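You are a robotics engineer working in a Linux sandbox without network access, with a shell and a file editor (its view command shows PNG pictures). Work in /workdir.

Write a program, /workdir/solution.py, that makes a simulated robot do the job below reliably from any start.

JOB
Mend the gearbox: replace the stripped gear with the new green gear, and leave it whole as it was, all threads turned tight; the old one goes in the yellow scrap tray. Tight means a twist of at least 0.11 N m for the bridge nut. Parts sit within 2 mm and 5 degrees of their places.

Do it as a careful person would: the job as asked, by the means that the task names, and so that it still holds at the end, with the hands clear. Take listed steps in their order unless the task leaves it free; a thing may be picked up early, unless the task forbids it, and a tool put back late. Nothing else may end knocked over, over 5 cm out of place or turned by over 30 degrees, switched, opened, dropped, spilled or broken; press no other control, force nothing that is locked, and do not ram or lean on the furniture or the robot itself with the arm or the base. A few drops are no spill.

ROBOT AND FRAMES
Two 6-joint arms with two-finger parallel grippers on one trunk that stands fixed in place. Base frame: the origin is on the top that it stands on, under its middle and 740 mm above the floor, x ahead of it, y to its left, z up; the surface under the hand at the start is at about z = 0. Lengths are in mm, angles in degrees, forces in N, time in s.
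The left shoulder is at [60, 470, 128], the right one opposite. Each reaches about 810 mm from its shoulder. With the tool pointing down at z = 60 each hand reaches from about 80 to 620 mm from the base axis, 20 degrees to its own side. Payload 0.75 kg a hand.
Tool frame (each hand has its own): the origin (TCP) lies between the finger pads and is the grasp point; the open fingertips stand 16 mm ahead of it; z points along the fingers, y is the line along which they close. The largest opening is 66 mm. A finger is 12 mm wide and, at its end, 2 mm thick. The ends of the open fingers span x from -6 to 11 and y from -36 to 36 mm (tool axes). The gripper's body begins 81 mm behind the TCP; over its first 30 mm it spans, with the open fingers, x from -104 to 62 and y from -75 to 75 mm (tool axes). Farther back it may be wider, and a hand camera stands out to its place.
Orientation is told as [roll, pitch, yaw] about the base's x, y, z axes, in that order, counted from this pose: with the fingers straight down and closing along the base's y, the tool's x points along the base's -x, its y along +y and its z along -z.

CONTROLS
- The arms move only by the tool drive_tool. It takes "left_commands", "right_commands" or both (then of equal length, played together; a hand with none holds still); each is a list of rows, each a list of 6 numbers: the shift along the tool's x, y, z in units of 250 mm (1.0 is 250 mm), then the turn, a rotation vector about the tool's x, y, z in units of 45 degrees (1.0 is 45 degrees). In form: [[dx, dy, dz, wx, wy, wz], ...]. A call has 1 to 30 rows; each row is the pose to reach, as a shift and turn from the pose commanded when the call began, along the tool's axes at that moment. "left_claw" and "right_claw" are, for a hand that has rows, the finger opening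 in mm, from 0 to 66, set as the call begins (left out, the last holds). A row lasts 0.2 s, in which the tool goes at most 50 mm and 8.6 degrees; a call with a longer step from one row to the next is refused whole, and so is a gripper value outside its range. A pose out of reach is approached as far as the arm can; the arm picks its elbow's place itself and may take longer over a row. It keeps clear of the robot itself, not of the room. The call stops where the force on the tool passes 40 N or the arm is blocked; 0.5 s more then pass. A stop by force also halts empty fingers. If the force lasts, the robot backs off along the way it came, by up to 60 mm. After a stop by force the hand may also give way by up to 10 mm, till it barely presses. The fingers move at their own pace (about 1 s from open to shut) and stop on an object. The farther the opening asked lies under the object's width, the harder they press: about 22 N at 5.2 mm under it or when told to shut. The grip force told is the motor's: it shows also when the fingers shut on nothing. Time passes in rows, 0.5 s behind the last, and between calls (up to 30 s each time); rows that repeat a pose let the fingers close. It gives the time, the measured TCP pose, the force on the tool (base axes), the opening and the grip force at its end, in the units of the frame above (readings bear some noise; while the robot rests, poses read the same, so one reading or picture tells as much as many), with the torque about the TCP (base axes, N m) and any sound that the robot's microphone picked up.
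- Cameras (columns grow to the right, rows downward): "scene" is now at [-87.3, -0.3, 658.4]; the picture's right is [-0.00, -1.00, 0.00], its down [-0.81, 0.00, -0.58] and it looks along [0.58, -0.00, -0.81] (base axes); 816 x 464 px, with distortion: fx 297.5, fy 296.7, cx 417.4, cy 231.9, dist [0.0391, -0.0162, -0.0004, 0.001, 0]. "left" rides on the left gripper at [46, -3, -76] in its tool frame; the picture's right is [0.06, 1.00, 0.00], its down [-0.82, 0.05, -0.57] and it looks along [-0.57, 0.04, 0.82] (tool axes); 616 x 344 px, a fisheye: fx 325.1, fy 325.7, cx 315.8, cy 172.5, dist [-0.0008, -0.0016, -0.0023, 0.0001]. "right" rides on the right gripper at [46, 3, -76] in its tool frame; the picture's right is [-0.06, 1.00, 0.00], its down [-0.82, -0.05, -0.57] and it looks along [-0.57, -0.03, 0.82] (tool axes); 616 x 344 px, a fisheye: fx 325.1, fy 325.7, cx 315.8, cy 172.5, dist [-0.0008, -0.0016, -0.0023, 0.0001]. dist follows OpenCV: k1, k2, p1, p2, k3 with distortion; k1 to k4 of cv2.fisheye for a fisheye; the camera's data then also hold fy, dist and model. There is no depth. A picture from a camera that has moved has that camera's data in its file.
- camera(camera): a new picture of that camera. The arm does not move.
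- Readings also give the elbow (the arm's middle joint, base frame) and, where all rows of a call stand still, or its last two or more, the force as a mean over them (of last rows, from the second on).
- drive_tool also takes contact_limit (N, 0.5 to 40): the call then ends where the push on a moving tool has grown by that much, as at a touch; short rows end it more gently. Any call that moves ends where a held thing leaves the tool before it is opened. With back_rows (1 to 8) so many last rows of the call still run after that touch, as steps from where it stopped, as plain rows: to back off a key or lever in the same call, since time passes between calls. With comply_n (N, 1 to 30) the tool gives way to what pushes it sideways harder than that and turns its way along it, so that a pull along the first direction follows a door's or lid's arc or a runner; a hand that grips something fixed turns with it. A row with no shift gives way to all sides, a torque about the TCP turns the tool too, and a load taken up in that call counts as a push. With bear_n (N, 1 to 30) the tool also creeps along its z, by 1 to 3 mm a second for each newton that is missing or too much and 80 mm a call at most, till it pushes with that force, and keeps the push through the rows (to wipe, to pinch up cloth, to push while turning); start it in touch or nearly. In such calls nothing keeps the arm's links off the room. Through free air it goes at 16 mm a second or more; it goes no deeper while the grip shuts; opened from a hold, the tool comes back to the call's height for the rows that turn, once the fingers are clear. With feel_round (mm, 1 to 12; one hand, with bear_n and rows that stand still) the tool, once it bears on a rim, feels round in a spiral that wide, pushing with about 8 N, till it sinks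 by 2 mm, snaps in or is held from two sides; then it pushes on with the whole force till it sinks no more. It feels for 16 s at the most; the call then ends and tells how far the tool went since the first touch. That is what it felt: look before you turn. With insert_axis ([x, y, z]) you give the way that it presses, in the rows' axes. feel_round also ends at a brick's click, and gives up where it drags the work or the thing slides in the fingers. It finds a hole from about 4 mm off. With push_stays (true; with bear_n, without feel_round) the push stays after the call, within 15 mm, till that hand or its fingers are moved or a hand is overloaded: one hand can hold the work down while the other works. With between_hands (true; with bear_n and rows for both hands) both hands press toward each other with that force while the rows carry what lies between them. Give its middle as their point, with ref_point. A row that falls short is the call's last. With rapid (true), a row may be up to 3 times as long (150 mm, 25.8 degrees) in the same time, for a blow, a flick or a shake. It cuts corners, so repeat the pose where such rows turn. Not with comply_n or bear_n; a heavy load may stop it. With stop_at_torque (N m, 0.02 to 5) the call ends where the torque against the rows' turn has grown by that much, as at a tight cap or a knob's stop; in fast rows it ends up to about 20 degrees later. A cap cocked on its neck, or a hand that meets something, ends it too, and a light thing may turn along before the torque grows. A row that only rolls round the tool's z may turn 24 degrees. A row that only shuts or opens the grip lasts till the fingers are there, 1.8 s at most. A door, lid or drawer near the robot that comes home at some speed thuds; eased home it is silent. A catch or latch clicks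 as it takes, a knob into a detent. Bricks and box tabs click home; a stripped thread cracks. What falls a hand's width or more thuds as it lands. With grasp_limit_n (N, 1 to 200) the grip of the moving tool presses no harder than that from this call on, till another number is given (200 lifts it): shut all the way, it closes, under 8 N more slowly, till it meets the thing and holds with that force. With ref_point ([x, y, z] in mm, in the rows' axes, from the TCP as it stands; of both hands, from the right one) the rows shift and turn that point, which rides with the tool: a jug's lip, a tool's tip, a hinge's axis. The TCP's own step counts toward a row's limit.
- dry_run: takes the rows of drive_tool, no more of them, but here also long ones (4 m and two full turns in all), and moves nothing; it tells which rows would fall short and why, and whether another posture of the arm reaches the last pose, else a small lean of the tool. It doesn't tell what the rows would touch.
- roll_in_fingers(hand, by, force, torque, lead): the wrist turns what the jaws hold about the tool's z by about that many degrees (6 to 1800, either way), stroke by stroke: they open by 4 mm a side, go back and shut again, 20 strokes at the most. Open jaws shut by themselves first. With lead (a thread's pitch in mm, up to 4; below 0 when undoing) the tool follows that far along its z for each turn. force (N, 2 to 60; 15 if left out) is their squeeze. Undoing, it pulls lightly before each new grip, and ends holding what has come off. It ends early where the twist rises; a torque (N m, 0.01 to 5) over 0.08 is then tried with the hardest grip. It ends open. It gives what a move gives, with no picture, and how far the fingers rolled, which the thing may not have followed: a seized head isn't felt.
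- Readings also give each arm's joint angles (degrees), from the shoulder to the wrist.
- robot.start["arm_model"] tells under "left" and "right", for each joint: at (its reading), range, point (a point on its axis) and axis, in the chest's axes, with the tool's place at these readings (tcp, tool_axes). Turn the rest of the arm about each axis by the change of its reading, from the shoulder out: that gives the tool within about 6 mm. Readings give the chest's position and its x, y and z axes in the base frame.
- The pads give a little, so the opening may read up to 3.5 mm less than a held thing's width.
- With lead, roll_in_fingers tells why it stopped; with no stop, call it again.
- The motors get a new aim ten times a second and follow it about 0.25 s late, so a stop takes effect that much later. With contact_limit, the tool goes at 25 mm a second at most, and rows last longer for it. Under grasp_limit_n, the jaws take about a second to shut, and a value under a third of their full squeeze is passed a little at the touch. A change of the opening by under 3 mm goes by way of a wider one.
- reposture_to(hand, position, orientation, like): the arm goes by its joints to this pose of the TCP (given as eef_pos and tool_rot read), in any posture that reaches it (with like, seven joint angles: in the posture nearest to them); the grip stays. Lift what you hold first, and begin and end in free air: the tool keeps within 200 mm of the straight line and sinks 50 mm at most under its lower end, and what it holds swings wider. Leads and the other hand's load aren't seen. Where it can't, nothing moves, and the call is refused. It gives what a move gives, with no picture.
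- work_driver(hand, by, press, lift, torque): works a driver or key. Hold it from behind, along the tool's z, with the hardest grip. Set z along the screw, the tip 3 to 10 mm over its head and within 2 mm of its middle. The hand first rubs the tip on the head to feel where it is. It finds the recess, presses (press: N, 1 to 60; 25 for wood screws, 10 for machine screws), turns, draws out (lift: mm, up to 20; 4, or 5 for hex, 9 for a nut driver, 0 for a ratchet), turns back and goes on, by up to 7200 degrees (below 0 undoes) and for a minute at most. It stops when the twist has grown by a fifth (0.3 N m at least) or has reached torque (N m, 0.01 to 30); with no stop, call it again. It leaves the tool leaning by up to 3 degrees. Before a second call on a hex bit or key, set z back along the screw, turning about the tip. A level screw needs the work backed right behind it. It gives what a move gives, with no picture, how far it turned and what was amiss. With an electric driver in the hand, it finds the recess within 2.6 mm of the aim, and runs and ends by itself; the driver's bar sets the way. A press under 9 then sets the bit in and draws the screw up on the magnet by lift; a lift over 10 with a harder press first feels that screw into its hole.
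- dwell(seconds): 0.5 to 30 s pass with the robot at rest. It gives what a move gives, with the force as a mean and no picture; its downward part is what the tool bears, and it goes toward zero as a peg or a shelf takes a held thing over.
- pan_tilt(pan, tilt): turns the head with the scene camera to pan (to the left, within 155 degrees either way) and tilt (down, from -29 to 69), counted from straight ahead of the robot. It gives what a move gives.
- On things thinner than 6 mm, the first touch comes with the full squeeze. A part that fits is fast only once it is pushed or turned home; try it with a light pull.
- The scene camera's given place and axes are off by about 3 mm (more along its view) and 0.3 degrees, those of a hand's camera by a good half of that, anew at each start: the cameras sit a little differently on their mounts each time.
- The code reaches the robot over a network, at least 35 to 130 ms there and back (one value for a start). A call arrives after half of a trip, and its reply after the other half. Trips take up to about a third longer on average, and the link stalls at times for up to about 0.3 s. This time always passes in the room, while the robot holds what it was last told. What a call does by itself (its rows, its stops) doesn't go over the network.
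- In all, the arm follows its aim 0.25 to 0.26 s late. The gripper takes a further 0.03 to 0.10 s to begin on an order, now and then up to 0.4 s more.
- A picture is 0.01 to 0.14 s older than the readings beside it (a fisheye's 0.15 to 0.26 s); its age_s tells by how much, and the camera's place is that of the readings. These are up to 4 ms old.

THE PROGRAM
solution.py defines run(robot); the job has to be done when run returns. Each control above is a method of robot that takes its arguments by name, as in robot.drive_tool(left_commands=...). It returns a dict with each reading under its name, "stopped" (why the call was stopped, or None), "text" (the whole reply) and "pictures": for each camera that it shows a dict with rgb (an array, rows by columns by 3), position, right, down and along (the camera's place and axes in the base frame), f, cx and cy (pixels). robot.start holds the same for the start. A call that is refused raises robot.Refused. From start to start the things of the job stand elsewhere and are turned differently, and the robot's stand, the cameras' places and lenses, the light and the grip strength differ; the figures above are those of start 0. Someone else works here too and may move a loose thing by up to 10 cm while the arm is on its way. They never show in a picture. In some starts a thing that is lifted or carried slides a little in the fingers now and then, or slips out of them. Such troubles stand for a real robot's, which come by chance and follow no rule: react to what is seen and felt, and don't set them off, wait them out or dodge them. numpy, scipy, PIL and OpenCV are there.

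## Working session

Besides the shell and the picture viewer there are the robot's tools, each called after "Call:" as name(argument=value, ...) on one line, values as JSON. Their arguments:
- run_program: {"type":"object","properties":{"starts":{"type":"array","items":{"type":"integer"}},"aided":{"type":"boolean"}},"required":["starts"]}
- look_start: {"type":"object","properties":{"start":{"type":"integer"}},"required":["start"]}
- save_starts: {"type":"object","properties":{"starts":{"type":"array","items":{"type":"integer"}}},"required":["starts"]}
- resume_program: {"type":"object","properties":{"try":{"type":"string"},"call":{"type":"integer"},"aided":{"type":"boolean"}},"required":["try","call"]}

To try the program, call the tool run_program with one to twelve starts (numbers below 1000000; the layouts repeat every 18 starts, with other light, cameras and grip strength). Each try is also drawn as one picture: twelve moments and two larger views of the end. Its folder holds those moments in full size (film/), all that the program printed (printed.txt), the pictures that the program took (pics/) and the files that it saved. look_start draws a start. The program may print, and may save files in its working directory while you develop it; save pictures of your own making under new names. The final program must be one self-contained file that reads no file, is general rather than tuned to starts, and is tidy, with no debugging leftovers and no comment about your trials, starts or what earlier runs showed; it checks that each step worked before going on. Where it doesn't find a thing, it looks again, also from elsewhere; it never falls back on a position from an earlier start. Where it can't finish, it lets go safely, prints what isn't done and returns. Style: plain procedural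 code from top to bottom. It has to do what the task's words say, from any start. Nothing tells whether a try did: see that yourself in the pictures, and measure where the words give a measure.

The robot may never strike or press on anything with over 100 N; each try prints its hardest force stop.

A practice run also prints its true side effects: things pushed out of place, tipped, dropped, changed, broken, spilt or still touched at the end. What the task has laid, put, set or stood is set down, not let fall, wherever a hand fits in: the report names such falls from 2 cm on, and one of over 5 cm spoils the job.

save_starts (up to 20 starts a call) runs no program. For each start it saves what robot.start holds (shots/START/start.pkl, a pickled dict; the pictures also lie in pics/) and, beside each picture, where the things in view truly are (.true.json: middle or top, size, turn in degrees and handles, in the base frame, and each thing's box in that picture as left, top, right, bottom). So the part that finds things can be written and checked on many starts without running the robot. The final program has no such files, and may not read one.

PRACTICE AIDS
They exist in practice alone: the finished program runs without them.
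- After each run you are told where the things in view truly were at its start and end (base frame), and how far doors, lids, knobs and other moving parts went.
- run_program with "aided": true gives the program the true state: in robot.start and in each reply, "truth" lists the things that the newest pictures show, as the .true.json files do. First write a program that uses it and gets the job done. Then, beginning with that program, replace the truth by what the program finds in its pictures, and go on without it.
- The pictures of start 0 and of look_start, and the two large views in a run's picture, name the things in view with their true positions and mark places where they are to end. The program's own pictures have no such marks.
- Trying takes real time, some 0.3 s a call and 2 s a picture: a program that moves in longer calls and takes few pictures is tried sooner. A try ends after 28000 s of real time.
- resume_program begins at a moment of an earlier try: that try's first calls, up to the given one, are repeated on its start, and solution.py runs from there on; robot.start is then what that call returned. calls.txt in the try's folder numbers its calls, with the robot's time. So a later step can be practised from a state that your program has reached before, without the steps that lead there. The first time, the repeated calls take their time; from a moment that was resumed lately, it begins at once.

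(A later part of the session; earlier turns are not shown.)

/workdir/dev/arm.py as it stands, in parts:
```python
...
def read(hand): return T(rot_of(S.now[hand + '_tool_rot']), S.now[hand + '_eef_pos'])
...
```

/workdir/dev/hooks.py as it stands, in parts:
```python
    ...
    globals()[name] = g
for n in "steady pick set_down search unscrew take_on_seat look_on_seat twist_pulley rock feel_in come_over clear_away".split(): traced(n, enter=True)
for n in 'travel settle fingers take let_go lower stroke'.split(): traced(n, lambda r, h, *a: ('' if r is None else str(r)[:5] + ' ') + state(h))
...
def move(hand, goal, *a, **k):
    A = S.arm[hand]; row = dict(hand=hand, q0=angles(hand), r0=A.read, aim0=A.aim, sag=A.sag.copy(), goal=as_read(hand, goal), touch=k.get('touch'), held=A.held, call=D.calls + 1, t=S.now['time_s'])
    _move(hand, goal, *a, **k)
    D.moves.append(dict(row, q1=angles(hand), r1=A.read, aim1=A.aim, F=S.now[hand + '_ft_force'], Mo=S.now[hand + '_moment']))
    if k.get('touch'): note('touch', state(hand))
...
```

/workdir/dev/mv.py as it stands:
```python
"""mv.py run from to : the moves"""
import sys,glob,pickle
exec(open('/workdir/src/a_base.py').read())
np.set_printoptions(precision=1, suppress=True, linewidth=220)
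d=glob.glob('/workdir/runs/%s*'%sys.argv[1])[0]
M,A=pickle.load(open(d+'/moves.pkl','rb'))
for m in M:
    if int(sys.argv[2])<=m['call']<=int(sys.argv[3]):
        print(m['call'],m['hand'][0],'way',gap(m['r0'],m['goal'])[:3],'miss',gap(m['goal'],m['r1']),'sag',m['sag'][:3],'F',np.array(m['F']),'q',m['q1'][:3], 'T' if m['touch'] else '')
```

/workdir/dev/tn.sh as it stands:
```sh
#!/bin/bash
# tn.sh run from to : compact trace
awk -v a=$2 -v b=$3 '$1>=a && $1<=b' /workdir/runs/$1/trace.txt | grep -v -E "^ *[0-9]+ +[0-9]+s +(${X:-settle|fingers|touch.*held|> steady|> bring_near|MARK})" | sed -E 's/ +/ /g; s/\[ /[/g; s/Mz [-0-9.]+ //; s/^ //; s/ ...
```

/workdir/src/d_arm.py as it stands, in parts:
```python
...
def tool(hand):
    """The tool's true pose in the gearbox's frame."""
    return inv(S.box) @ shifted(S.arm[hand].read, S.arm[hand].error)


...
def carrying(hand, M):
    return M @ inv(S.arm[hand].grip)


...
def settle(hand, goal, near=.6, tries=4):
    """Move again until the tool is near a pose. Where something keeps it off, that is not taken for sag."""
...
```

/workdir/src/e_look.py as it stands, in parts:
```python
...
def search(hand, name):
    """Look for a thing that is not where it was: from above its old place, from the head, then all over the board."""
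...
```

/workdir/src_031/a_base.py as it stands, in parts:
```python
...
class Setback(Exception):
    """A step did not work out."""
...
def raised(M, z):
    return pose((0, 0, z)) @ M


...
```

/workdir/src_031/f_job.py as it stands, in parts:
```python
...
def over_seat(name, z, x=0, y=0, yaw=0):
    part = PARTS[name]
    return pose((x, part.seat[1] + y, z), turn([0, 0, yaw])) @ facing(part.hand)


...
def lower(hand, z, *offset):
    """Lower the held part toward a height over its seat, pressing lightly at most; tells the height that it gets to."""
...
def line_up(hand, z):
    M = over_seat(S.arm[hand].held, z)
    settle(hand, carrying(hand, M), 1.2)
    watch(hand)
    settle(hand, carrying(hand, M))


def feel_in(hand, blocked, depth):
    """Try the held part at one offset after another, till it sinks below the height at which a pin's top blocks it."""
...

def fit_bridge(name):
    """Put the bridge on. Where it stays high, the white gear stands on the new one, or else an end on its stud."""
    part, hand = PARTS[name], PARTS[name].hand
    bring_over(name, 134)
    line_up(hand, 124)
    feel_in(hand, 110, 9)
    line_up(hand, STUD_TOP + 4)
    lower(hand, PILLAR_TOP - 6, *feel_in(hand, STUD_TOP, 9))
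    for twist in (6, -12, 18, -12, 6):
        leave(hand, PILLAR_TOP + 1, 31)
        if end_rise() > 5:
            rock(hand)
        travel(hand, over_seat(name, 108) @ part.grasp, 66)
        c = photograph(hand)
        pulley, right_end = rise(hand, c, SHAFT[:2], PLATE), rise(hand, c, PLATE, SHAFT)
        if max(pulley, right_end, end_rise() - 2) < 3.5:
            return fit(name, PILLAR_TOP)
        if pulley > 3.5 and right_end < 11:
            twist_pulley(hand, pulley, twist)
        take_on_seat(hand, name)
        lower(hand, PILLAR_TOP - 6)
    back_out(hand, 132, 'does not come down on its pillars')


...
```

```bash
cd /workdir; grep -n "MARK" runs/033_start122/trace.txt; c=$(grep "MARK 5" runs/033_start122/trace.txt | awk '{print $1}'); X="NOTHING" W=175 dev/tn.sh 033_start122 $c 470 | grep -v "touch" | head -110
```

```text
1:   1    1s  MARK 0 call 1
4:   4    8s  MARK 1 call 4
95: 121  176s  MARK 2 call 121
182: 228  335s  MARK 3 call 228
208: 253  371s  MARK 4 call 253
235: 276  398s  MARK 5 call 276
283: 318  450s  MARK 6 call 318
276 MARK 5 call 276
276 STEP 5 fit_gear new gear
276 > pick right new gear
279 travel right 66.0 -> [90.4 -105.3 86.3] yaw -59.5 F[-0.1 0.2 1. ] w 65.6
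280 TRUE green gear [122, -156, 30] y-92 t0
280 locate right new gear 35.0 -> False 0.04/10 [89. -104. 18.][0. 0. 30.]
280 locate right new gear 25.0 -> True 0.04/10 0.04/10 0.73/171 [115.3 -141.6 17.7][-0.1 -0.1 -1.3]
282 travel right 66.0 -> [114.9 -143.2 84.8] yaw -91.4 F[3.1 2.7 -0.2] w 65.6
283 locate right new gear 35.0 -> True 0.81/222 [126.1 -159.6 18. ][-0.3 0. -2. ]
285 travel right 66.0 -> [124.6 -161. 84.6] yaw -106.9 F[3.5 3.1 -1.2] w 65.6
286 locate right new gear 35.0 -> True 0.90/245 [126.1 -160. 18.2][-0.5 -0.2 -17. ]
287 settle right 1.5 -> [124.1 -162.7 60.1] yaw -106.7 F[-0.4 1. 2. ] w 65.6
288 locate right new gear 15.0 -> True 0.88/233 [125.8 -160.3 17.8][-0.9 -0.3 -17.1]
289 settle right 1.0 -> [124.9 -162.5 53.6] yaw -107.2 F[0.3 -1.1 0.9] w 65.6
291 locate right new gear 8.0 -> True 0.77/208 [125.5 -160.5 18.1][-0.8 -0.3 -17.2]
292 settle right 1.2 3.0 -> [124.2 -163.4 38.9] yaw -107.0 F[2.9 1.1 -1.6] w 65.6
293 fingers right 0.0 -> [123.7 -162.9 39.1] yaw -106.9 F[0.2 1.6 -0.2] w 49.6
293 take right new gear -> [123.7 -162.9 39.1] yaw -106.9 F[0.2 1.6 -0.2] w 49.6 held [125.5 -160.5 18.1][-0.8 -0.3 -17.2]
295 TRUE green gear [120, -157, 54] y-92 t1
295 inspect right -> 0.81/175 0.81/175 0.83/177 0.81/174 off [0.1 1.2 0.2 0.1 0.2 0.3]
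295 > steady left
298 travel right -> [0.6 -13.3 123.3] yaw -89.8 F[-1.1 -2.3 -0.9] w 49.3 held [0.4 -11.4 102.7][-0.4 -0.1 0. ]
299 TRUE green gear [0, -11, 114] y-75 t4
299 inspect right -> 0.77/127 0.76/125 0.75/124 0.76/126 off [0.1 1.6 1.3 -0.5 0.2 0.4]
299 sight right -> True 0.76/94 err [6.6 -1.1 -1.8 -3.8 -1.4 5.1]
302 settle right 1.2 -> [0.1 -8.9 111.4] yaw -89.5 F[-0.9 -1.5 0.7] w 49.3 held [0. -7.4 89.5][-0.3 -0.3 0.1]
303 TRUE green gear [-1, -7, 102] y-75 t3
303 inspect right -> 0.75/109 0.77/113 0.74/109 0.75/109 off [0.1 1.3 1.2 -1.7 0.2 0.5]
303 sight right -> True 0.73/76 err [6.4 -1. -2. -3.8 -1.4 5.1]
306 settle right -> [0.5 -8.3 112.4] yaw -89.7 F[-0.3 -1.2 -2.1] w 49.3 held [0.2 -7. 90.7][-0.2 0.2 0. ]
306 > feel_in right 84.5 9.0
308 lower right 75.5 -0.3 -0.6 -> 83.40 [1.6 -5. 105.1] yaw -89.2 F[-0.3 -0.3 10.2] w 49.3 held [1.6 -3.2 83.4][1.2 -0.6 0.2]
309 lower right 74.4 -0.3 -0.6 -> 83.30 [1.7 -4.9 105. ] yaw -89.4 F[-0.4 -0.7 11.7] w 49.3 held [1.7 -3.1 83.3][1.2 -0.5 0. ]
310 settle right 0.8 2.0 -> [-1.1 -10.5 108.6] yaw -89.6 F[0.3 0. -3.2] w 49.3 held [-1.4 -9.2 86.9][-0.2 0.1 0. ]
311 lower right 75.5 -0.9 -2.0 -> 77.87 [0.4 -8.4 99.6] yaw -89.5 F[-0.3 2.1 2. ] w 49.3 held [0.2 -7. 77.9][0. -0.1 0.1]
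314 lower right 50.0 0.0 0.0 0.0 -> 52.87 [2. -8.2 74.6] yaw -89.5 F[0.3 -3.3 8.5] w 49.3 held [1.9 -6.7 52.9][0.2 -0.3 0.1]
315 fingers right 66.0 -> [1.2 -9. 74.1] yaw -89.5 F[-1.3 -1.8 -1.2] w 66.0
315 let_go right 66.0 -> [1.2 -9. 74.1] yaw -89.5 F[-1.3 -1.8 -1.2] w 66.0
317 TRUE  green gear [1, -7, 66] y-74 t0; 
317 sight right -> True 0.85/124 err [6. -1.6 -1.6 -4. -1.3 4.9]
318 MARK 6 call 318
318 STEP 6 fit_bridge bridge
318 > pick right bridge
320 travel right 44.0 -> [-86.6 -9.2 98. ] yaw -89.8 F[0.2 1. 1. ] w 43.9
321 locate right bridge 35.0 -> True 0.83/117 [-88.3 1.4 36.7][-10.6 -0.3 0.6]
322 settle right 1.5 -> [-87.2 -8.2 75.2] yaw -89.3 F[0.4 0.3 2.4] w 43.9
323 locate right bridge 15.0 -> True 0.74/105 [-87.3 1.1 36.8][-10.7 -0.4 0.4]
326 settle right 1.0 -> [-87.1 -8.2 67. ] yaw -89.4 F[1. 3.5 -1.6] w 43.9
328 locate right bridge 8.0 -> True 0.79/111 [-86.6 0.4 36.7][-10.8 -0.6 0.2]
331 settle right 1.2 3.0 -> [-86.3 -9.2 51.6] yaw -89.6 F[1.3 1.9 0.2] w 43.9
332 fingers right 0.0 -> [-86.6 -9.5 51.5] yaw -89.7 F[-0.1 -1. -0.3] w 25.5
332 take right bridge -> [-86.6 -9.5 51.5] yaw -89.7 F[-0.1 -1. -0.3] w 25.5 held [-86.6 0.4 36.7][-10.8 -0.6 0.2]
334 TRUE  bearing bridge [-84, 0, 67] y-90 t12; 
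334 inspect right -> 0.67/78 0.65/75 0.65/75 0.66/77 off [-0. 0. 0. 0.5 -0. -0.1]
334 > steady left
337 travel right -> [-2.2 -11.5 148.2] yaw -90.0 F[0. 1.5 1.4] w 25.5 held [-2.2 0.8 134.9][-0.1 0.3 0.2]
338 TRUE  bearing bridge [-2, 2, 141] y-90 t1; 
338 inspect right -> 0.83/90 0.82/89 0.79/87 0.83/90 off [0.3 0.1 1.4 1.4 0.1 -0.4]
341 settle right 1.2 -> [0.3 -12.4 138.8] yaw -90.6 F[2.2 2.9 -0.4] w 25.5 held [0.1 0.2 124.3][0.1 0. -0.2]
342 TRUE  bearing bridge [0, 1, 132] y-90 t1; 
342 inspect right -> 0.76/82 0.71/78 0.72/79 0.76/82 off [0.3 0.1 1.5 1.4 0.1 -0.4]
344 settle right -> [0.2 -13. 138.9] yaw -90.4 F[-2. -1.9 -1.3] w 25.5 held [0. -0.4 124.3][0. -0.1 0. ]
344 > feel_in right 110.0 9.0
346 lower right 101.0 -0.3 -0.6 -> 108.8 [0.7 -9.5 123.3] yaw -90.1 F[0.1 1.5 7.2] w 25.5 held [0.6 3.3 108.9][0.9 -0.6 0.1]
347 lower right 99.9 -0.3 -0.6 -> 107.1 [1. -8.7 121.5] yaw -90.2 F[0.3 1.4 7.8] w 25.5 held [0.8 4.2 107.2][1.3 -0.4 0.1]
348 REPLY ['heard: pop']
350 settle right 0.8 2.0 -> [-1.4 -14. 127.8] yaw -90.3 F[-0.7 0.4 -2.1] w 25.5 held [-1.7 -1.4 113.2][-0.1 0.1 0.1]
352 lower right 101.0 -0.9 -2.0 -> 102.0 [0.4 -13.3 116.6] yaw -90.4 F[2.5 5.2 0. ] w 25.5 held [0.2 -0.6 102.1][0.4 -0.2 -0.1]
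353 settle right 1.2 -> [0.9 -12.7 112.7] yaw -90.5 F[-2.9 -3.2 -0.3] w 25.5 held [0.7 -0.2 98. ][-0.2 0.1 -0.1]
354 TRUE green gear [0, -7, 66] y-75 t0;  bearing bridge [0, 2, 105] y-90 t7;  
354 inspect right -> 0.57/49 0.32/35 0.29/32 0.56/48 off [0.1 0.5 -0.7 5.6 0.1 0. ]
358 settle right -> [1.7 -13.7 111. ] yaw -90.3 F[3.2 2. -0.4] w 25.5 held [1.7 -0.6 99.5][0.2 0. -0.3]
358 > feel_in right 95.0 9.0
359 lower right 86.0 -0.3 -0.6 -> 97.75 [2.6 -13.6 109.1] yaw -89.6 F[-1.6 -8.1 15.8] w 25.5 held [2.6 -0.4 97.8][0.7 -0.6 0.2]
362 settle right 0.8 2.0 -> [1.1 -14.8 110.4] yaw -90.2 F[2.1 -0.3 -0.6] w 25.5 held [1.1 -1.7 99. ][0.4 -0.3 -0.3]
363 lower right 86.0 -0.9 -2.0 -> 95.58 [1.7 -14. 106.9] yaw -89.9 F[-1.4 -6.8 11.2] w 25.5 held [1.7 -0.8 95.6][0.8 -0.6 -0.1]
365 settle right 0.8 2.0 -> [1.5 -13.1 108.9] yaw -90.2 F[3.8 1.1 -2.9] w 25.5 held [1.4 -0.1 97.4][-0.1 0.2 -0.1]
366 lower right 86.0 1.2 0.1 -> 95.58 [2.3 -13.1 107. ] yaw -89.6 F[-2.1 -8.7 17.2] w 25.5 held [2.2 0. 95.6][0.4 -0.4 0.3]
369 settle right 0.8 2.0 -> [0.2 -14.3 109.5] yaw -90.4 F[4.1 1.1 -4.3] w 25.5 held [0.2 -1.3 98. ][0. -0.1 -0.4]
370 lower right 86.0 -2.0 -0.0 -> 95.65 [1.1 -13.1 107. ] yaw -89.5 F[0.8 -6.3 14.8] w 25.5 held [1.1 0.1 95.7][0.7 -0.9 0.2]
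373 settle right 0.8 2.0 -> [0.6 -14.2 110.6] yaw -90.1 F[2.7 2.6 -0.7] w 25.5 held [0.5 -1.1 99.2][0.3 0. -0.1]
374 lower right 86.0 0.7 -2.3 -> 95.48 [1.6 -13.9 106.8] yaw -89.6 F[-0.9 -3.1 11.7] w 25.5 held [1.5 -0.7 95.5][0.8 -0.3 0.3]
377 settle right 0.8 2.0 -> [0.6 -12.9 109.3] yaw -89.9 F[4.3 0.5 -2.2] w 25.5 held [0.5 0.1 97.7][-0.3 0. 0.1]
378 lower right 86.0 0.2 1.5 -> 95.46 [1.5 -12.9 106.9] yaw -89.5 F[-2. -10.9 16.7] w 25.5 held [1.4 0.2 95.5][0.3 -0.5 0.3]
381 settle right 0.8 2.0 -> [-0.7 -14.2 110.9] yaw -90.2 F[6.6 4.7 -3.3] w 25.5 held [-0.7 -1.1 99.5][0.3 -0.2 -0.3]
382 lower right 86.0 -2.2 -1.9 -> 96.17 [0.8 -13.8 107.5] yaw -89.5 F[2.8 -4.2 12.3] w 25.5 held [0.7 -0.6 96.2][0.8 -0.6 0.3]
385 settle right 0.8 2.0 -> [0.9 -13.8 109.9] yaw -89.8 F[1.1 1.3 -2.8] w 25.5 held [0.7 -0.8 98.4][-0.1 0.3 0.3]
386 lower right 86.0 2.1 -0.9 -> 95.63 [1.9 -13.5 107. ] yaw -89.4 F[-0.6 -4.7 13.3] w 25.5 held [1.7 -0.4 95.6][0.6 -0.2 0.5]
389 settle right 0.8 2.0 -> [-0.5 -13.5 109.7] yaw -90.4 F[0.1 -2.7 -1.6] w 25.5 held [-0.5 -0.5 98.2][-0.1 0.1 -0.4]
390 lower right 86.0 -1.9 1.4 -> 96.00 [0.8 -13. 107.4] yaw -89.2 F[1.5 -7.4 13.2] w 25.5 held [0.7 0.1 96. ][0.5 -0.8 0.5]
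393 settle right 0.8 2.0 -> [-0.5 -14.6 110.9] yaw -90.0 F[4.6 5.2 -4.8] w 25.5 held [-0.6 -1.5 99.5][0.4 0. 0. ]
394 lower right 86.0 -0.4 -3.3 -> 96.07 [1.2 -14.7 107.4] yaw -89.3 F[1.3 -3. 10. ] w 25.5 held [1. -1.5 96.1][0.8 -0.3 0.6]
397 settle right 0.8 2.0 -> [0.8 -12.8 110.1] yaw -89.5 F[-0.8 -3.3 1.7] w 25.5 held [0.5 0.2 98.5][-0.3 0.1 0.5]
398 lower right 86.0 1.8 1.4 -> 95.40 [2. -13.1 106.8] yaw -89.0 F[-2. -11.3 17.4] w 25.5 held [1.8 0. 95.4][0.4 -0.5 0.8]
401 settle right 0.8 2.0 -> [-0.9 -13.7 111.6] yaw -90.2 F[3.3 0.1 2.5] w 25.5 held [-0.9 -0.6 100.2][0.4 -0.4 -0.3]
402 lower right 86.0 -3.3 -0.7 -> 95.95 [-0.1 -13.2 107.3] yaw -89.5 F[2.8 -5.2 11.5] w 25.5 held [-0.1 0. 96. ][0.7 -0.9 0.2]
405 settle right 0.8 2.0 -> [0.4 -14.1 110. ] yaw -89.9 F[3.9 4.1 -1. ] w 25.5 held [0.2 -1.1 98.5][0. 0.2 0.2]
406 lower right 86.0 2.1 -2.7 -> 95.40 [2. -14.2 106.7] yaw -89.4 F[-1.6 -5.1 14.3] w 25.5 held [1.8 -1. 95.4][0.9 -0.4 0.5]
407 SETBACK the bridge does not go on
407 STEP 6 fit_bridge bridge
407 > steady left
410 travel right -> [-2.7 -11.1 146.8] yaw -89.4 F[0.1 0.5 0.4] w 25.5 held [-3. 1.9 135.2][-0.2 0.2 0.7]
411 TRUE  green gear [0, -7, 66] y-74 t1;  bearing bridge [-4, 4, 139] y-90 t8;  
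411 inspect right -> 0.47/40 0.45/38 0.28/26 0.48/40 off [0.2 1.9 -2.7 7.1 0.1 0.5]
415 settle right 1.2 -> [-1.1 -12.3 132.3] yaw -89.3 F[-2.7 -2.7 -2. ] w 25.5 held [-1.4 -0.3 123.1][-0.2 0. 0.2]
416 TRUE bearing bridge [-3, 3, 125] y-90 t6; 
416 inspect right -> 0.47/38 0.56/44 0.55/42 0.51/40 off [-0.2 3. 0.6 10.5 0.1 0.9]
420 settle right -> [-0.8 -12.1 135.1] yaw -88.9 F[-2.1 -2.2 -0.2] w 25.5 held [-0.8 -0.6 123.5][0. 0.1 0.2]
420 > feel_in right 110.0 9.0
422 lower right 101.0 -0.3 -0.6 -> 100.9 [0.8 -11. 112.6] yaw -89.3 F[0.4 -0.1 0.8] w 25.5 held [0.9 0.5 101. ][0. 0.1 -0.2]
```

```bash
cd /workdir; grep -h -o "heard: [a-z ,]*" runs/0[23]*/trace.txt | sort | uniq -c; grep -l "heard: pop" runs/*/trace.txt; awk '$1>=344 && $1<=354' runs/033_start122/trace.txt | cut -c1-420; python3 dev/mv.py 033_start122 344 354; python3 dev/pick.py 033_start122:342 033_start122:354 033_start122:411 033_start122:416 -h 2>&1 | tail -3; cat dev/pick.py
```

```text
      1 heard: pop
      2 heard: thud
runs/033_start122/trace.txt
 344  474s  settle right -> [  0.2 -13.  138.9] tilt[ -0.1 -16.4] yaw -90.4 F[-2.  -1.9 -1.3] Mz -0.02 w 25.5 held [  0.   -0.4 124.3][ 0.  -0.1  0. ]
 344  474s  > feel_in right 110.0 9.0
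 345  476s    touch [  0.7 -11.6 128.2] tilt[  0.1 -16.8] yaw -90.2 F[-0.2  0.5  1.1] Mz -0.01 w 25.5 held [  0.4   1.1 113.7][0.4 0.  0.2]
 346  478s    touch [  0.7  -9.5 123.3] tilt[ -0.5 -17.3] yaw -90.1 F[0.1 1.5 7.2] Mz -0.01 w 25.5 held [  0.6   3.3 108.9][ 0.9 -0.6  0.1]
 346  478s   lower right 101.0 -0.3 -0.6 -> 108.8 [  0.7  -9.5 123.3] tilt[ -0.5 -17.3] yaw -90.1 F[0.1 1.5 7.2] Mz -0.01 w 25.5 held [  0.6   3.3 108.9][ 0.9 -0.6  0.1]
 347  480s    touch [  1.   -8.7 121.5] tilt[ -0.3 -17.7] yaw -90.2 F[0.3 1.4 7.8] Mz 0.04 w 25.5 held [  0.8   4.2 107.2][ 1.3 -0.4  0.1]
 347  480s   lower right 99.9 -0.3 -0.6 -> 107.1 [  1.   -8.7 121.5] tilt[ -0.3 -17.7] yaw -90.2 F[0.3 1.4 7.8] Mz 0.04 w 25.5 held [  0.8   4.2 107.2][ 1.3 -0.4  0.1]
 348  480s   REPLY ['heard: pop']
 348  482s   touch [ -2.1 -14.5 126. ] tilt[  0.1 -16.2] yaw -90.3 F[-0.2 -0.3 -3.1] Mz 0.01 w 25.5 held [ -2.4  -2.1 111.3][-0.2  0.1  0.1]
 350  484s   settle right 0.8 2.0 -> [ -1.4 -14.  127.8] tilt[  0.1 -16.3] yaw -90.3 F[-0.7  0.4 -2.1] Mz 0.00 w 25.5 held [ -1.7  -1.4 113.2][-0.1  0.1  0.1]
 351  486s    touch [  0.6 -13.1 117. ] tilt[ -0.1 -16.5] yaw -90.3 F[-0.4  0.9  0.7] Mz -0.03 w 25.5 held [  0.4  -0.5 102.4][ 0.1 -0.1  0.1]
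 352  487s    touch [  0.4 -13.3 116.6] tilt[ -0.2 -16.8] yaw -90.4 F[2.5 5.2 0. ] Mz 0.06 w 25.5 held [  0.2  -0.6 102.1][ 0.4 -0.2 -0.1]
 352  487s   lower right 101.0 -0.9 -2.0 -> 102.0 [  0.4 -13.3 116.6] tilt[ -0.2 -16.8] yaw -90.4 F[2.5 5.2 0. ] Mz 0.06 w 25.5 held [  0.2  -0.6 102.1][ 0.4 -0.2 -0.1]
 353  488s  settle right 1.2 -> [  0.9 -12.7 112.7] tilt[  0.1 -16.3] yaw -90.5 F[-2.9 -3.2 -0.3] Mz 0.05 w 25.5 held [ 0.7 -0.2 98. ][-0.2  0.1 -0.1]
 354  488s  TRUE green gear [0, -7, 66] y-75 t0; white gear [0, -42, 83] y-92 t2; bearing bridge [0, 2, 105] y-90 t7; output pulley [0, -39, 113] y-91 t7; gearbox frame [0, 0, 56] y-90 t0
 354  488s  inspect right -> 0.57/49 0.32/35 0.29/32 0.56/48 off [ 0.1  0.5 -0.7  5.6  0.1  0. ]
344 r way [ 0.2  0.9 -0.2] miss [-0.  -0.4  0.3 -0.  -0.1 -0. ] sag [-0.9  1.  -2.7] F [-2.  -1.9 -1.3] q [51.9  7.5 99.9] 
345 r way [ -0.3  -0.2 -12. ] miss [ 0.8  1.6  1.3  0.4 -0.   0.2] sag [-0.9  1.2 -2.8] F [-0.2  0.5  1.1] q [ 51.8   8.2 101.2] T
346 r way [ -0.8  -1.6 -11.9] miss [ 0.8  3.7  7.   0.8 -0.6  0.1] sag [-0.9  1.2 -2.8] F [0.1 1.5 7.2] q [ 52.1   8.5 102. ] T
347 r way [-0.8 -3.7 -8.8] miss [ 1.   4.5  7.   1.3 -0.5  0.1] sag [-0.9  1.2 -2.8] F [0.3 1.4 7.8] q [ 52.    8.6 102.2] T
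348 r way [-1.6 -5.9  6.6] miss [-1.4 -0.  -2.1 -0.2  0.1  0.1] sag [-0.9  1.2 -2.8] F [-0.2 -0.3 -3.1] q [ 52.    7.9 101.9] T
349 r way [1.4 0.  2.1] miss [-1.2  0.1 -1.8 -0.2  0.1  0.1] sag [-0.9  1.2 -2.8] F [-0.5  0.  -2.9] q [ 52.    7.9 101.8] 
350 r way [ 1.2 -0.1  1.8] miss [-0.7  0.6 -0.3 -0.1  0.1  0.1] sag [-0.4  1.2 -2.2] F [-0.7  0.4 -2.1] q [ 51.9   7.9 101.6] 
351 r way [  0.7  -0.6 -12. ] miss [ 1.3  1.5  1.2  0.1 -0.1  0.1] sag [-0.2  1.  -2.1] F [-0.4  0.9  0.7] q [ 51.8   8.8 102.6] T
352 r way [-1.3 -1.5 -1.4] miss [ 1.1  1.3  1.   0.4 -0.2 -0.1] sag [-0.2  1.  -2.1] F [2.5 5.2 0. ] q [ 51.8   8.6 103. ] T
353 r way [-0.2  0.7 -3. ] miss [ 0.7 -0.1 -0.9 -0.2  0.1 -0.1] sag [-0.2  1.  -2.1] F [-2.9 -3.2 -0.3] q [ 51.8   9.4 102.7] 
  -c C
  -s S
  -w W
"""pick.py run:call ... [-c cols -s scale -w width]"""
import sys,argparse
sys.path.insert(0,'/workdir/dev')
from show import *
a=argparse.ArgumentParser(); a.add_argument('what',nargs='+'); a.add_argument('-c',type=int,default=3); a.add_argument('-s',type=float,default=1.5); a.add_argument('-w',type=int,default=340); a=a.parse_args()
ims=[]
for w in a.what:
    run,n=w.split(':'); n=int(n); d,T=load(run); ts=[t for t in T if t['call']==n]; c=pic(d,ts[0]); last={}
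    for t in ts: last[(len(t['shape']),t['shape'][0].colour)]=t
    m=overlay(c,[(t['shape'],t['result'][0],t['others']) for t in last.values()],a.s)
    k=max(0,int((m.shape[1]-a.w*a.s)/2)); m=np.ascontiguousarray(m[:,k:m.shape[1]-k]); cv2.putText(m,w[4:]+' '+' '.join('%.2f/%d'%t['result'][1:] for t in last.values()),(4,14),0,.5,(0,255,255)); ims.append(m)
sheet(ims,min(a.c,len(ims)))
```

```bash
cd /workdir; python3 dev/pick.py 033_start122:342 033_start122:354 033_start122:411 033_start122:416 -c 2 -s 1.6 -w 400; awk '$1>=334 && /TRUE|REPLY|SETB/' runs/033_start122/trace.txt | cut -c1-330 | head -24; grep -h "TRUE" runs/033_start118/trace.txt | grep -i "pulley" | cut -c1-300 | head -8
```

```text
 334  464s   TRUE white gear [-84, -44, 57] y-91 t12; bearing bridge [-84, 0, 67] y-90 t12; output pulley [-84, -40, 78] y-91 t12
 338  468s  TRUE white gear [-2, -40, 123] y-91 t1; bearing bridge [-2, 2, 141] y-90 t1; output pulley [-2, -40, 145] y-91 t1
 342  471s  TRUE white gear [-1, -40, 113] y-91 t1; bearing bridge [0, 1, 132] y-90 t1; output pulley [0, -40, 135] y-91 t1
 348  480s   REPLY ['heard: pop']
 354  488s  TRUE green gear [0, -7, 66] y-75 t0; white gear [0, -42, 83] y-92 t2; bearing bridge [0, 2, 105] y-90 t7; output pulley [0, -39, 113] y-91 t7; gearbox frame [0, 0, 56] y-90 t0
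 407  560s  SETBACK the bridge does not go on
 411  562s  TRUE blue gear [-1, 27, 62] y-90 t0; green gear [0, -7, 66] y-74 t1; white gear [-1, -42, 83] y-92 t2; bearing bridge [-4, 4, 139] y-90 t8; output pulley [-4, -39, 148] y-84 t8; gearbox frame [-1, 0, 56] y-90 t0
 416  566s  TRUE bearing bridge [-3, 3, 125] y-90 t6; output pulley [-3, -40, 133] y-84 t6
 427  579s  TRUE green gear [0, -7, 66] y-74 t0; white gear [-1, -41, 77] y-98 t1; bearing bridge [-3, 6, 105] y-89 t2; output pulley [-2, -37, 110] y-83 t2
 477  648s  SETBACK the bridge does not go on
 481  651s  TRUE blue gear [0, 28, 62] y-90 t0; green gear [0, -6, 66] y-74 t0; white gear [0, -41, 77] y-98 t0; bearing bridge [-1, 0, 130] y-90 t4; output pulley [0, -43, 137] y-84 t4; gearbox frame [0, 1, 56] y-90 t0
 489  658s  TRUE bearing bridge [-4, 5, 126] y-90 t1; output pulley [-4, -38, 130] y-84 t1
 498  669s  TRUE white gear [0, -41, 77] y-98 t1; bearing bridge [-5, 5, 105] y-89 t2; output pulley [-4, -38, 110] y-83 t2
 545  731s   REPLY ['stops so far: 1, the hardest at 43 N', 'stopped in row 7 (right hand): the force on the tool passed its limit at 43 N (the readings are from after the stop); the commanded pose is now the measured one']
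 546  734s  SETBACK the right hand was stopped: stopped in row 7 (right hand): the force on the tool passed its limit at 43 N (the readings are from after the stop); the commanded pose is now the measured one
 551  738s   TRUE blue gear [0, 28, 62] y-94 t0; green gear [1, -6, 66] y-70 t0; white gear [1, -41, 77] y-100 t1; bearing bridge [-2, 3, 101] y-89 t7; bridge nut [-87, -137, 24] y92 t0; output pulley [0, -40, 105] y-69 t7; stripped gear [87, 84, 30] y-61 t0; gearbox frame [1, 1, 56] y-90 t0; cream project board [15, 1, 16] y-90
 559  745s   TRUE white gear [1, -40, 77] y-100 t1; bearing bridge [-2, 4, 101] y-89 t7
 566  753s  TRUE green gear [1, -6, 66] y-73 t0; white gear [1, -41, 77] y-99 t0; bearing bridge [-4, 1, 147] y-89 t7; output pulley [-2, -43, 151] y-70 t7
 569  755s  TRUE bearing bridge [-5, 2, 137] y-89 t7; output pulley [-3, -41, 142] y-70 t7
 579  767s  TRUE bearing bridge [-5, 4, 115] y-89 t7; output pulley [-4, -39, 119] y-69 t7
 587  777s   TRUE green gear [1, -6, 66] y-71 t0; white gear [1, -41, 77] y-98 t0; bearing bridge [-12, 3, 91] y-90 t87; output pulley [-16, -41, 93] y-90 t89
 591  780s  SETBACK the bridge does not show on the gearbox
 605  796s  SETBACK the bridge slipped out of the fingers
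   7   12s   TRUE blue gear [0, 27, 62] y-90 t0; green gear [-17, -281, 30] y171 t0; white gear [0, -42, 77] y-90 t0; bearing bridge [0, 0, 88] y-90 t0; bridge nut [0, 90, 91] y-90 t0; bridge nut [0, -90, 91] y-90 t0; output pulley [0, -42, 99] y-90 t0; stripped gear [0, -7, 66] y-90 t0; gearbox fra
  98  154s   TRUE blue gear [0, 28, 62] y-90 t0; white gear [0, -41, 77] y-90 t0; bridge nut [0, 91, 101] y72 t0; output pulley [0, -41, 99] y-90 t0
 228  353s  TRUE blue gear [0, 27, 62] y-90 t0; white gear [-2, -44, 117] y-91 t0; bearing bridge [-1, -2, 135] y-91 t0; output pulley [-1, -43, 139] y-91 t0
 232  358s   TRUE white gear [90, -79, 65] y-90 t10; bearing bridge [89, -36, 76] y-90 t10; output pulley [90, -76, 86] y-90 t10
 239  366s   TRUE white gear [89, -81, 42] y-90 t11; bearing bridge [89, -37, 44] y-90 t11; output pulley [89, -77, 63] y-90 t11
 310  447s   TRUE white gear [87, -83, 57] y-91 t11; bearing bridge [88, -38, 66] y-90 t11; output pulley [87, -79, 78] y-91 t11
 314  451s  TRUE white gear [-1, -42, 125] y-91 t1; bearing bridge [0, 0, 143] y-90 t1; output pulley [-1, -42, 147] y-91 t1
 316  453s  TRUE white gear [-2, -42, 113] y-91 t0; bearing bridge [-1, 0, 131] y-90 t0; output pulley [-2, -42, 135] y-91 t0
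```

View /workdir/pics/m.png

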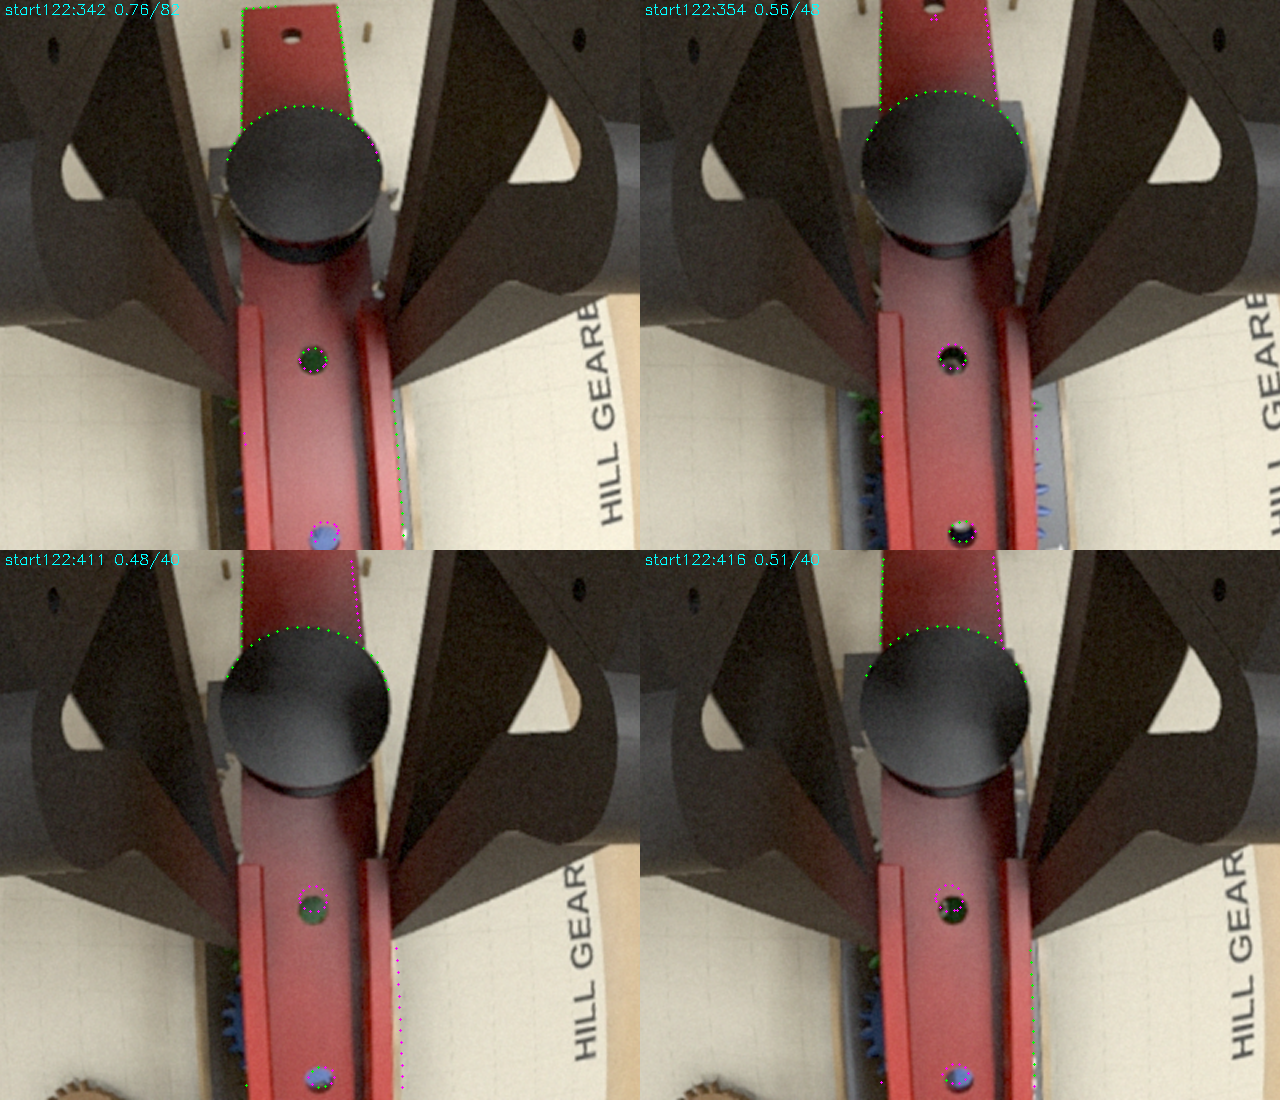

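```bash
cd /workdir; cat > dev/t42.py <<'E'
import sys,glob,re
for d in sorted(sum((glob.glob('/workdir/runs/%s*'%p) for p in sys.argv[1:]),[])):
    try: L=open(d+'/trace.txt').read().split('\n')
    except: continue
    for i,l in enumerate(L):
        if 'feel_in right 110' in l:
            pre=[x for x in L[:i] if 'TRUE' in x and 'bearing bridge' in x][-1]
            est=[x for x in L[:i] if 'held' in x]
            out=[]
            for x in L[i+1:]:
                if 'inspect' in x: out.append('tilt '+x.split('off')[1].split()[-3]); break
                m=re.search(r'lower right \S+ (\S+) (\S+) -> (\S+) .* F\[(.*?)\].*held \[(.*?)\]',x)
                if m: out.append('(%s F%.0f)'%(' '.join(m[5].split()),float(m[4].split()[2])))
            print(d[-12:],*out)
E
python3 dev/t42.py 027 030 031 033
```

```text
/027_start10 tilt -0.4
/027_start11 tilt 0.5
/027_start14 tilt 0.
/027_start19 tilt -0.4
/027_start20 tilt -0.3
/027_start26 tilt 0.
s/027_start6 tilt -0.5
s/027_start6 tilt -0.8
s/027_start9 tilt -0.3
s/027_start9 tilt 1.7
/030_start18 (-0.2 0.7 101.8 F2) tilt -0.3
/030_start21 (0.1 -0.1 102.1 F1) tilt 1.1
/030_start22 (-0.3 0.7 102. F1) tilt 4.7
/030_start25 (-0.2 0.8 102.8 F2) tilt -0.4
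/030_start30 (0.8 -0.1 104. F1) tilt 1.2
/030_start31 (0. -0.1 99.7 F0) tilt -0.2
/030_start33 (0.3 0.7 102.5 F1) tilt 0.3
/030_start34 (0.7 -0.2 99.6 F-2) tilt 0.2
/031_start22 (-0.2 -0.8 99.2 F0) tilt 0.5
/031_start35 (0.7 -0.5 100.3 F1) tilt 0.8
/031_start37 (-0.7 -2.2 101.5 F0) tilt 0.5
/031_start38 (0.1 -0.6 100.4 F-1) tilt -0.1
/031_start41 (0.5 -0.4 101.2 F1) tilt -0.6
/031_start42 (0.4 -0.1 102.2 F2) tilt 0.8
/031_start44 (0.2 0.1 103. F1) tilt 0.5
/031_start45 (0.2 -0.3 103. F1) tilt 0.5
/031_start46 (-0.6 3.5 109.9 F5) (-0.7 -0.4 102.6 F1) tilt 2.8
/031_start47 (0.6 -0.2 100.2 F1) tilt -0.5
033_start116 (0.4 -0.4 102.2 F2) tilt -0.9
033_start118 (0.5 0.6 103.3 F-1) tilt -0.
033_start119 (0.9 -0.6 102.1 F1) tilt 0.1
033_start120 (-0.4 -1.5 100.9 F2) tilt 1.
033_start121 (0.1 -0.6 101.9 F2) tilt 1.3
033_start122 (0.6 3.3 108.9 F7) (0.8 4.2 107.2 F8) (0.2 -0.6 102.1 F0) tilt 0.1
033_start122 (0.9 0.5 101. F1) tilt 11.9
033_start122 (0. -0.6 102.5 F4) tilt 14.7
033_start122 (1.7 1.8 102.6 F1) tilt 14.7
033_start123 (-0.1 0.2 99.3 F0) tilt 0.2
033_start124 (-0.4 -0.3 101.8 F2) tilt -0.1
033_start125 (0.3 2.5 108.9 F8) (0.5 2.7 108.4 F7) (-0.1 -1.3 102.2 F2) tilt 4.3
033_start129 (-0.2 -0.1 101.8 F-1) tilt -0.4
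033_start132 (0.3 -0.2 103.5 F1) tilt 1.3
033_start134 (0.6 0.7 101.2 F0) tilt -1.
```

```bash
cd /workdir; cat > dev/t43.py <<'E'
import sys,glob,re
for d in sorted(sum((glob.glob('/workdir/runs/%s*'%p) for p in sys.argv[1:]),[])):
    try: L=open(d+'/trace.txt').read().split('\n')
    except: continue
    for i,l in enumerate(L):
        if 'feel_in right 110' in l:
            h=lambda x:' '.join(re.search(r'held \[(.*?)\]',x)[1].split())
            pre=[x for x in L[:i] if 'TRUE' in x and 'white gear' in x][-1]
            print(d[-12:],'est',h([x for x in L[:i] if 'settle right 1.2' in x][-1]),'| true',*re.findall(r'(?:white gear|bridge) (\[.*?\]) y\S+ (t\d+)',pre),'| lined',h(L[i-1]),'| 1st',h(L[i+1]),'| 2nd',h(L[i+2])); break
E
python3 dev/t43.py 030 031 033 | tr -d "'"
```

```text
/030_start18 est 0.1 -1.2 123.5 | true ([1, -44, 113], t1) ([1, -2, 130], t1) | lined 1. 0.2 124.5 | 1st -0.2 0.9 111.6 | 2nd -0.2 0.7 101.8
/030_start21 est 0.6 -0.6 125.1 | true ([1, -43, 114], t1) ([2, -2, 131], t1) | lined 0. -0.4 123.4 | 1st 0.3 -0.6 112.1 | 2nd 0.1 -0.1 102.1
/030_start22 est 0.7 0. 124.4 | true ([0, -41, 114], t1) ([1, 0, 132], t1) | lined 0.2 0.1 123.1 | 1st -1. 0.5 112.3 | 2nd -0.3 0.7 102.
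/030_start25 est -0.2 0.1 125.8 | true ([-1, -41, 114], t1) ([-1, 0, 131], t1) | lined 0.7 -0.6 124.7 | 1st 0.8 1. 115.5 | 2nd 0.5 0.3 104.5
/030_start30 est -0.3 0. 123.6 | true ([-1, -42, 113], t0) ([-1, -1, 131], t0) | lined -0.2 0.1 125.1 | 1st 0.3 0.1 116.7 | 2nd 0.7 0.1 108.9
/030_start31 est 0.7 -0.5 124.2 | true ([1, -42, 113], t1) ([0, 0, 131], t1) | lined -0.2 0.1 124.6 | 1st 1.6 0.1 114.2 | 2nd 0.2 0.5 102.2
/030_start33 est 0.4 0.9 123.4 | true ([0, -42, 112], t1) ([0, 0, 131], t1) | lined -0.4 -0.2 124.4 | 1st 0.1 0.4 114.7 | 2nd 0.2 0.4 103.5
/030_start34 est -0.7 0.1 125.3 | true ([-1, -43, 114], t1) ([-1, -1, 132], t1) | lined -0.4 0.1 124.1 | 1st 0.9 -0.3 113.4 | 2nd 1.1 0.1 100.2
/031_start22 est 0.3 0.3 124.9 | true ([0, -40, 114], t2) ([0, 1, 133], t2) | lined 0.1 0.3 124.2 | 1st 0.6 -0.4 113.1 | 2nd 0.6 -0.5 101.6
/031_start35 est 0. -0.4 125.1 | true ([-1, -42, 114], t1) ([0, 0, 132], t1) | lined 0.2 0.3 124.4 | 1st 0.4 -0.2 112. | 2nd 0.7 -0.5 100.3
/031_start37 est 1. 0.5 123.7 | true ([-1, -41, 113], t1) ([0, 1, 131], t1) | lined 0.4 0.2 123.5 | 1st 0. -1.1 111. | 2nd -0.7 -2.2 101.5
/031_start38 est -0.2 0. 123.6 | true ([0, -41, 112], t1) ([-1, 1, 130], t1) | lined -0.2 0. 124. | 1st -0.1 -0.5 113.3 | 2nd -0.1 -0.9 101.1
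/031_start41 est -0.3 -0.7 125.3 | true ([-1, -42, 114], t1) ([0, 0, 132], t1) | lined 0.3 -0.3 124.9 | 1st 0.1 -0.3 112.4 | 2nd 0.5 -0.4 101.2
/031_start42 est -0.4 -0.9 122.8 | true ([-1, -43, 113], t1) ([-1, -2, 131], t1) | lined -0.4 0.2 124.8 | 1st 0.1 -0.7 114.8 | 2nd 0.6 -0.3 102.7
/031_start44 est -1.2 -0.2 123.4 | true ([-2, -42, 113], t1) ([-1, -1, 131], t1) | lined -0.6 -0.6 124.1 | 1st -0.3 0.2 114.4 | 2nd 0. 0.7 105.1
/031_start45 est -0.4 0. 123.9 | true ([-1, -41, 113], t0) ([-1, 1, 131], t0) | lined 0.1 -0.6 122.7 | 1st 0.5 -0.6 112. | 2nd 0.2 -0.3 103.
/031_start46 est 0.5 -0.6 124.5 | true ([-1, -41, 114], t1) ([0, 0, 132], t1) | lined -0.5 -0.3 123.2 | 1st -0.8 1.4 114.4 | 2nd -0.6 3.5 109.9
/031_start47 est 0.1 -1.2 122.8 | true ([0, -42, 112], t2) ([0, 0, 129], t2) | lined 0.4 1. 124. | 1st 0.7 -0.1 113. | 2nd 0.6 -0.2 100.2
033_start116 est -0.6 0.8 121.7 | true ([-2, -39, 112], t0) ([-2, 2, 130], t1) | lined 0. 0.4 124.5 | 1st 0.5 -0.9 114.6 | 2nd 0.3 -1. 104.7
033_start118 est -0.8 -0.1 123.4 | true ([-2, -42, 113], t0) ([-1, 0, 131], t0) | lined -0.3 -1.6 125.2 | 1st -0.2 0.4 115.3 | 2nd 0. 0.1 105.9
033_start119 est -0.7 -0.2 122.6 | true ([-2, -41, 112], t2) ([-1, 0, 130], t2) | lined -0.2 -0.5 122.9 | 1st 0.6 -1.3 112.3 | 2nd 0.9 -0.6 102.1
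033_start120 est -0.7 0. 125. | true ([0, -41, 115], t1) ([-1, 0, 134], t1) | lined 0.8 -0.8 123.7 | 1st 0.2 -0.7 114.3 | 2nd 0.1 -1.1 103.
033_start121 est -0.4 -0.9 122.8 | true ([-1, -42, 113], t1) ([-1, -1, 131], t1) | lined 0.9 0. 125. | 1st -0.8 -2.2 112.2 | 2nd 0.1 -0.6 101.9
033_start122 est 0.1 0.2 124.3 | true ([-1, -40, 113], t1) ([0, 1, 132], t1) | lined 0. -0.4 124.3 | 1st 0.4 1.1 113.7 | 2nd 0.6 3.3 108.9
033_start123 est 0. -0.9 125.2 | true ([0, -42, 113], t0) ([0, 0, 132], t0) | lined 0. 2.4 125.5 | 1st -0.8 0.2 111.9 | 2nd -0.1 0.2 99.3
033_start124 est 0.7 -0.2 125.5 | true ([0, -42, 114], t2) ([0, -1, 132], t2) | lined 0.4 -0.2 123.4 | 1st -1.3 -1.6 112. | 2nd -0.4 -0.3 101.8
033_start125 est 0. -0.8 123.4 | true ([-1, -41, 113], t1) ([0, 0, 131], t1) | lined 0. 0.1 123.5 | 1st -0.4 0.6 113.4 | 2nd 0.3 2.5 108.9
033_start129 est -0.5 -0.3 124.1 | true ([1, -42, 113], t1) ([0, 0, 131], t1) | lined -0.4 -0.1 123.5 | 1st 1.1 0.1 113.8 | 2nd 0.4 0.4 103.
033_start132 est -0.6 -0.8 124.2 | true ([-2, -43, 114], t1) ([-1, -2, 132], t2) | lined 0.5 0.3 124.2 | 1st -0.6 -0.1 113.9 | 2nd 0.2 0.1 104.9
033_start134 est -0.3 -0.1 123.3 | true ([-1, -40, 114], t2) ([-2, 1, 131], t2) | lined -0.1 -0.4 122.8 | 1st 0.9 -0.3 110.6 | 2nd 0.6 0.7 101.2
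```

```bash
cd /workdir; python3 - <<'E'
p='src/f_job.py'; s=open(p).read()
s=s.replace('''def fit_bridge(name):''','''def guide_white_gear(hand):
    """Lower the hanging white gear on to its pin. After a miss, go straight up: a sideways pull prises the pulley off."""
    for x, y in ((-.3, -1.1), (-.3, -2.3), (1.3, -1), (-1.9, -1), (-.3, .6)):
        line_up(hand, 124)
        settle(hand, carrying(hand, over_seat('bridge', 115, x, y)), .8, 3)
        if lower(hand, 102, x, y) < 107.5 or lower(hand, 100.5, x, y) < 106:
            return
        move(hand, raised(tool(hand), 16), 2, touch=True)
    raise Setback('the white gear does not go on its pin')


def fit_bridge(name):''')
s=s.replace('''    line_up(hand, 124)
    feel_in(hand, 110, 9)
''','''    guide_white_gear(hand)
''')
open(p,'w').write(s)
E
sed -i 's/feel_in come_over clear_away/feel_in guide_white_gear come_over clear_away/' dev/hooks.py; awk 'length>120' src/*.py; for r in 033_start125 031_start46; do awk '/feel_in right 110/{f=1} f&&n++<12' runs/$r/trace.txt | grep -E "touch|inspect" | cut -c1-170; done
```

```text
    """Lower the hanging white gear on to its pin. After a miss, go straight up: a sideways pull prises the pulley off."""
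 332  478s    touch [ -0.1 -11.2 128.5] tilt[  0.  -16.8] yaw -90.1 F[0.2 1.5 1.3] Mz -0.03 w 25.4 held [ -0.4   0.6 113.4][ 0.3 -0.1  0.2]
 333  480s    touch [  0.5  -9.5 123.9] tilt[ -0.3 -17.6] yaw -90.2 F[-0.9  0.8  7.9] Mz -0.03 w 25.6 held [  0.3   2.5 108.9][ 1.1 -0.4  0. ]
 334  482s    touch [  0.6  -9.3 123.4] tilt[ -0.3 -17.6] yaw -90.3 F[-0.8  0.5  7.4] Mz 0.06 w 25.4 held [  0.5   2.7 108.4][ 1.1 -0.4 -0.1]
 335  484s   touch [ -1.3 -12.6 128. ] tilt[  0.2 -16.6] yaw -89.9 F[ 1.8  1.8 -4.1] Mz 0.07 w 25.4 held [ -1.7  -0.9 112.8][0.1 0.  0.4]
 338  488s    touch [ -0.3 -13.1 118.2] tilt[  0.1 -16.5] yaw -90.3 F[0.1 0.7 0. ] Mz -0.01 w 25.4 held [ -0.6  -1.4 103. ][ 0.  -0.1  0. ]
 339  489s    touch [  0.2 -13.  117.4] tilt[  0.1 -16.5] yaw -90.3 F[0.7 0.6 1.6] Mz -0.03 w 25.4 held [ -0.1  -1.3 102.2][ 0.  -0.1  0. ]
 327  486s    touch [ -0.3 -10.5 127.3] tilt[  0.1 -15.3] yaw -89.8 F[0.1 0.2 0. ] Mz -0.06 w 25.4 held [ -0.8   1.4 114.4][ 0.2 -0.2  0.3]
 328  489s    touch [ -0.1  -8.5 122.6] tilt[  0.  -15.9] yaw -89.6 F[0.5 2.4 5.2] Mz -0.02 w 25.4 held [ -0.6   3.5 109.9][ 0.8 -0.4  0.5]
 329  490s   touch [ -2.3 -13.1 123.5] tilt[  0.4 -14.8] yaw -89.7 F[ 2.   2.2 -2.1] Mz 0.02 w 25.4 held [ -2.9  -1.3 110.5][-0.3  0.1  0.5]
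 332  495s    touch [ -0.3 -12.2 116.5] tilt[ -0.1 -15.3] yaw -89.7 F[0.2 0.4 1.7] Mz -0.01 w 25.4 held [ -0.7  -0.3 103.6][ 0.2 -0.4  0.3]
 333  496s    touch [ -0.3 -12.3 115.5] tilt[  0.  -15.2] yaw -89.8 F[-1.2  0.9  0.8] Mz 0.01 w 25.4 held [ -0.7  -0.4 102.6][ 0.1 -0.3  0.3]
 335  497s  inspect right -> 0.83/67 0.81/66 0.80/66 0.83/67 off [-0.1  0.9 -1.2  2.8  0.1  0.3]
```

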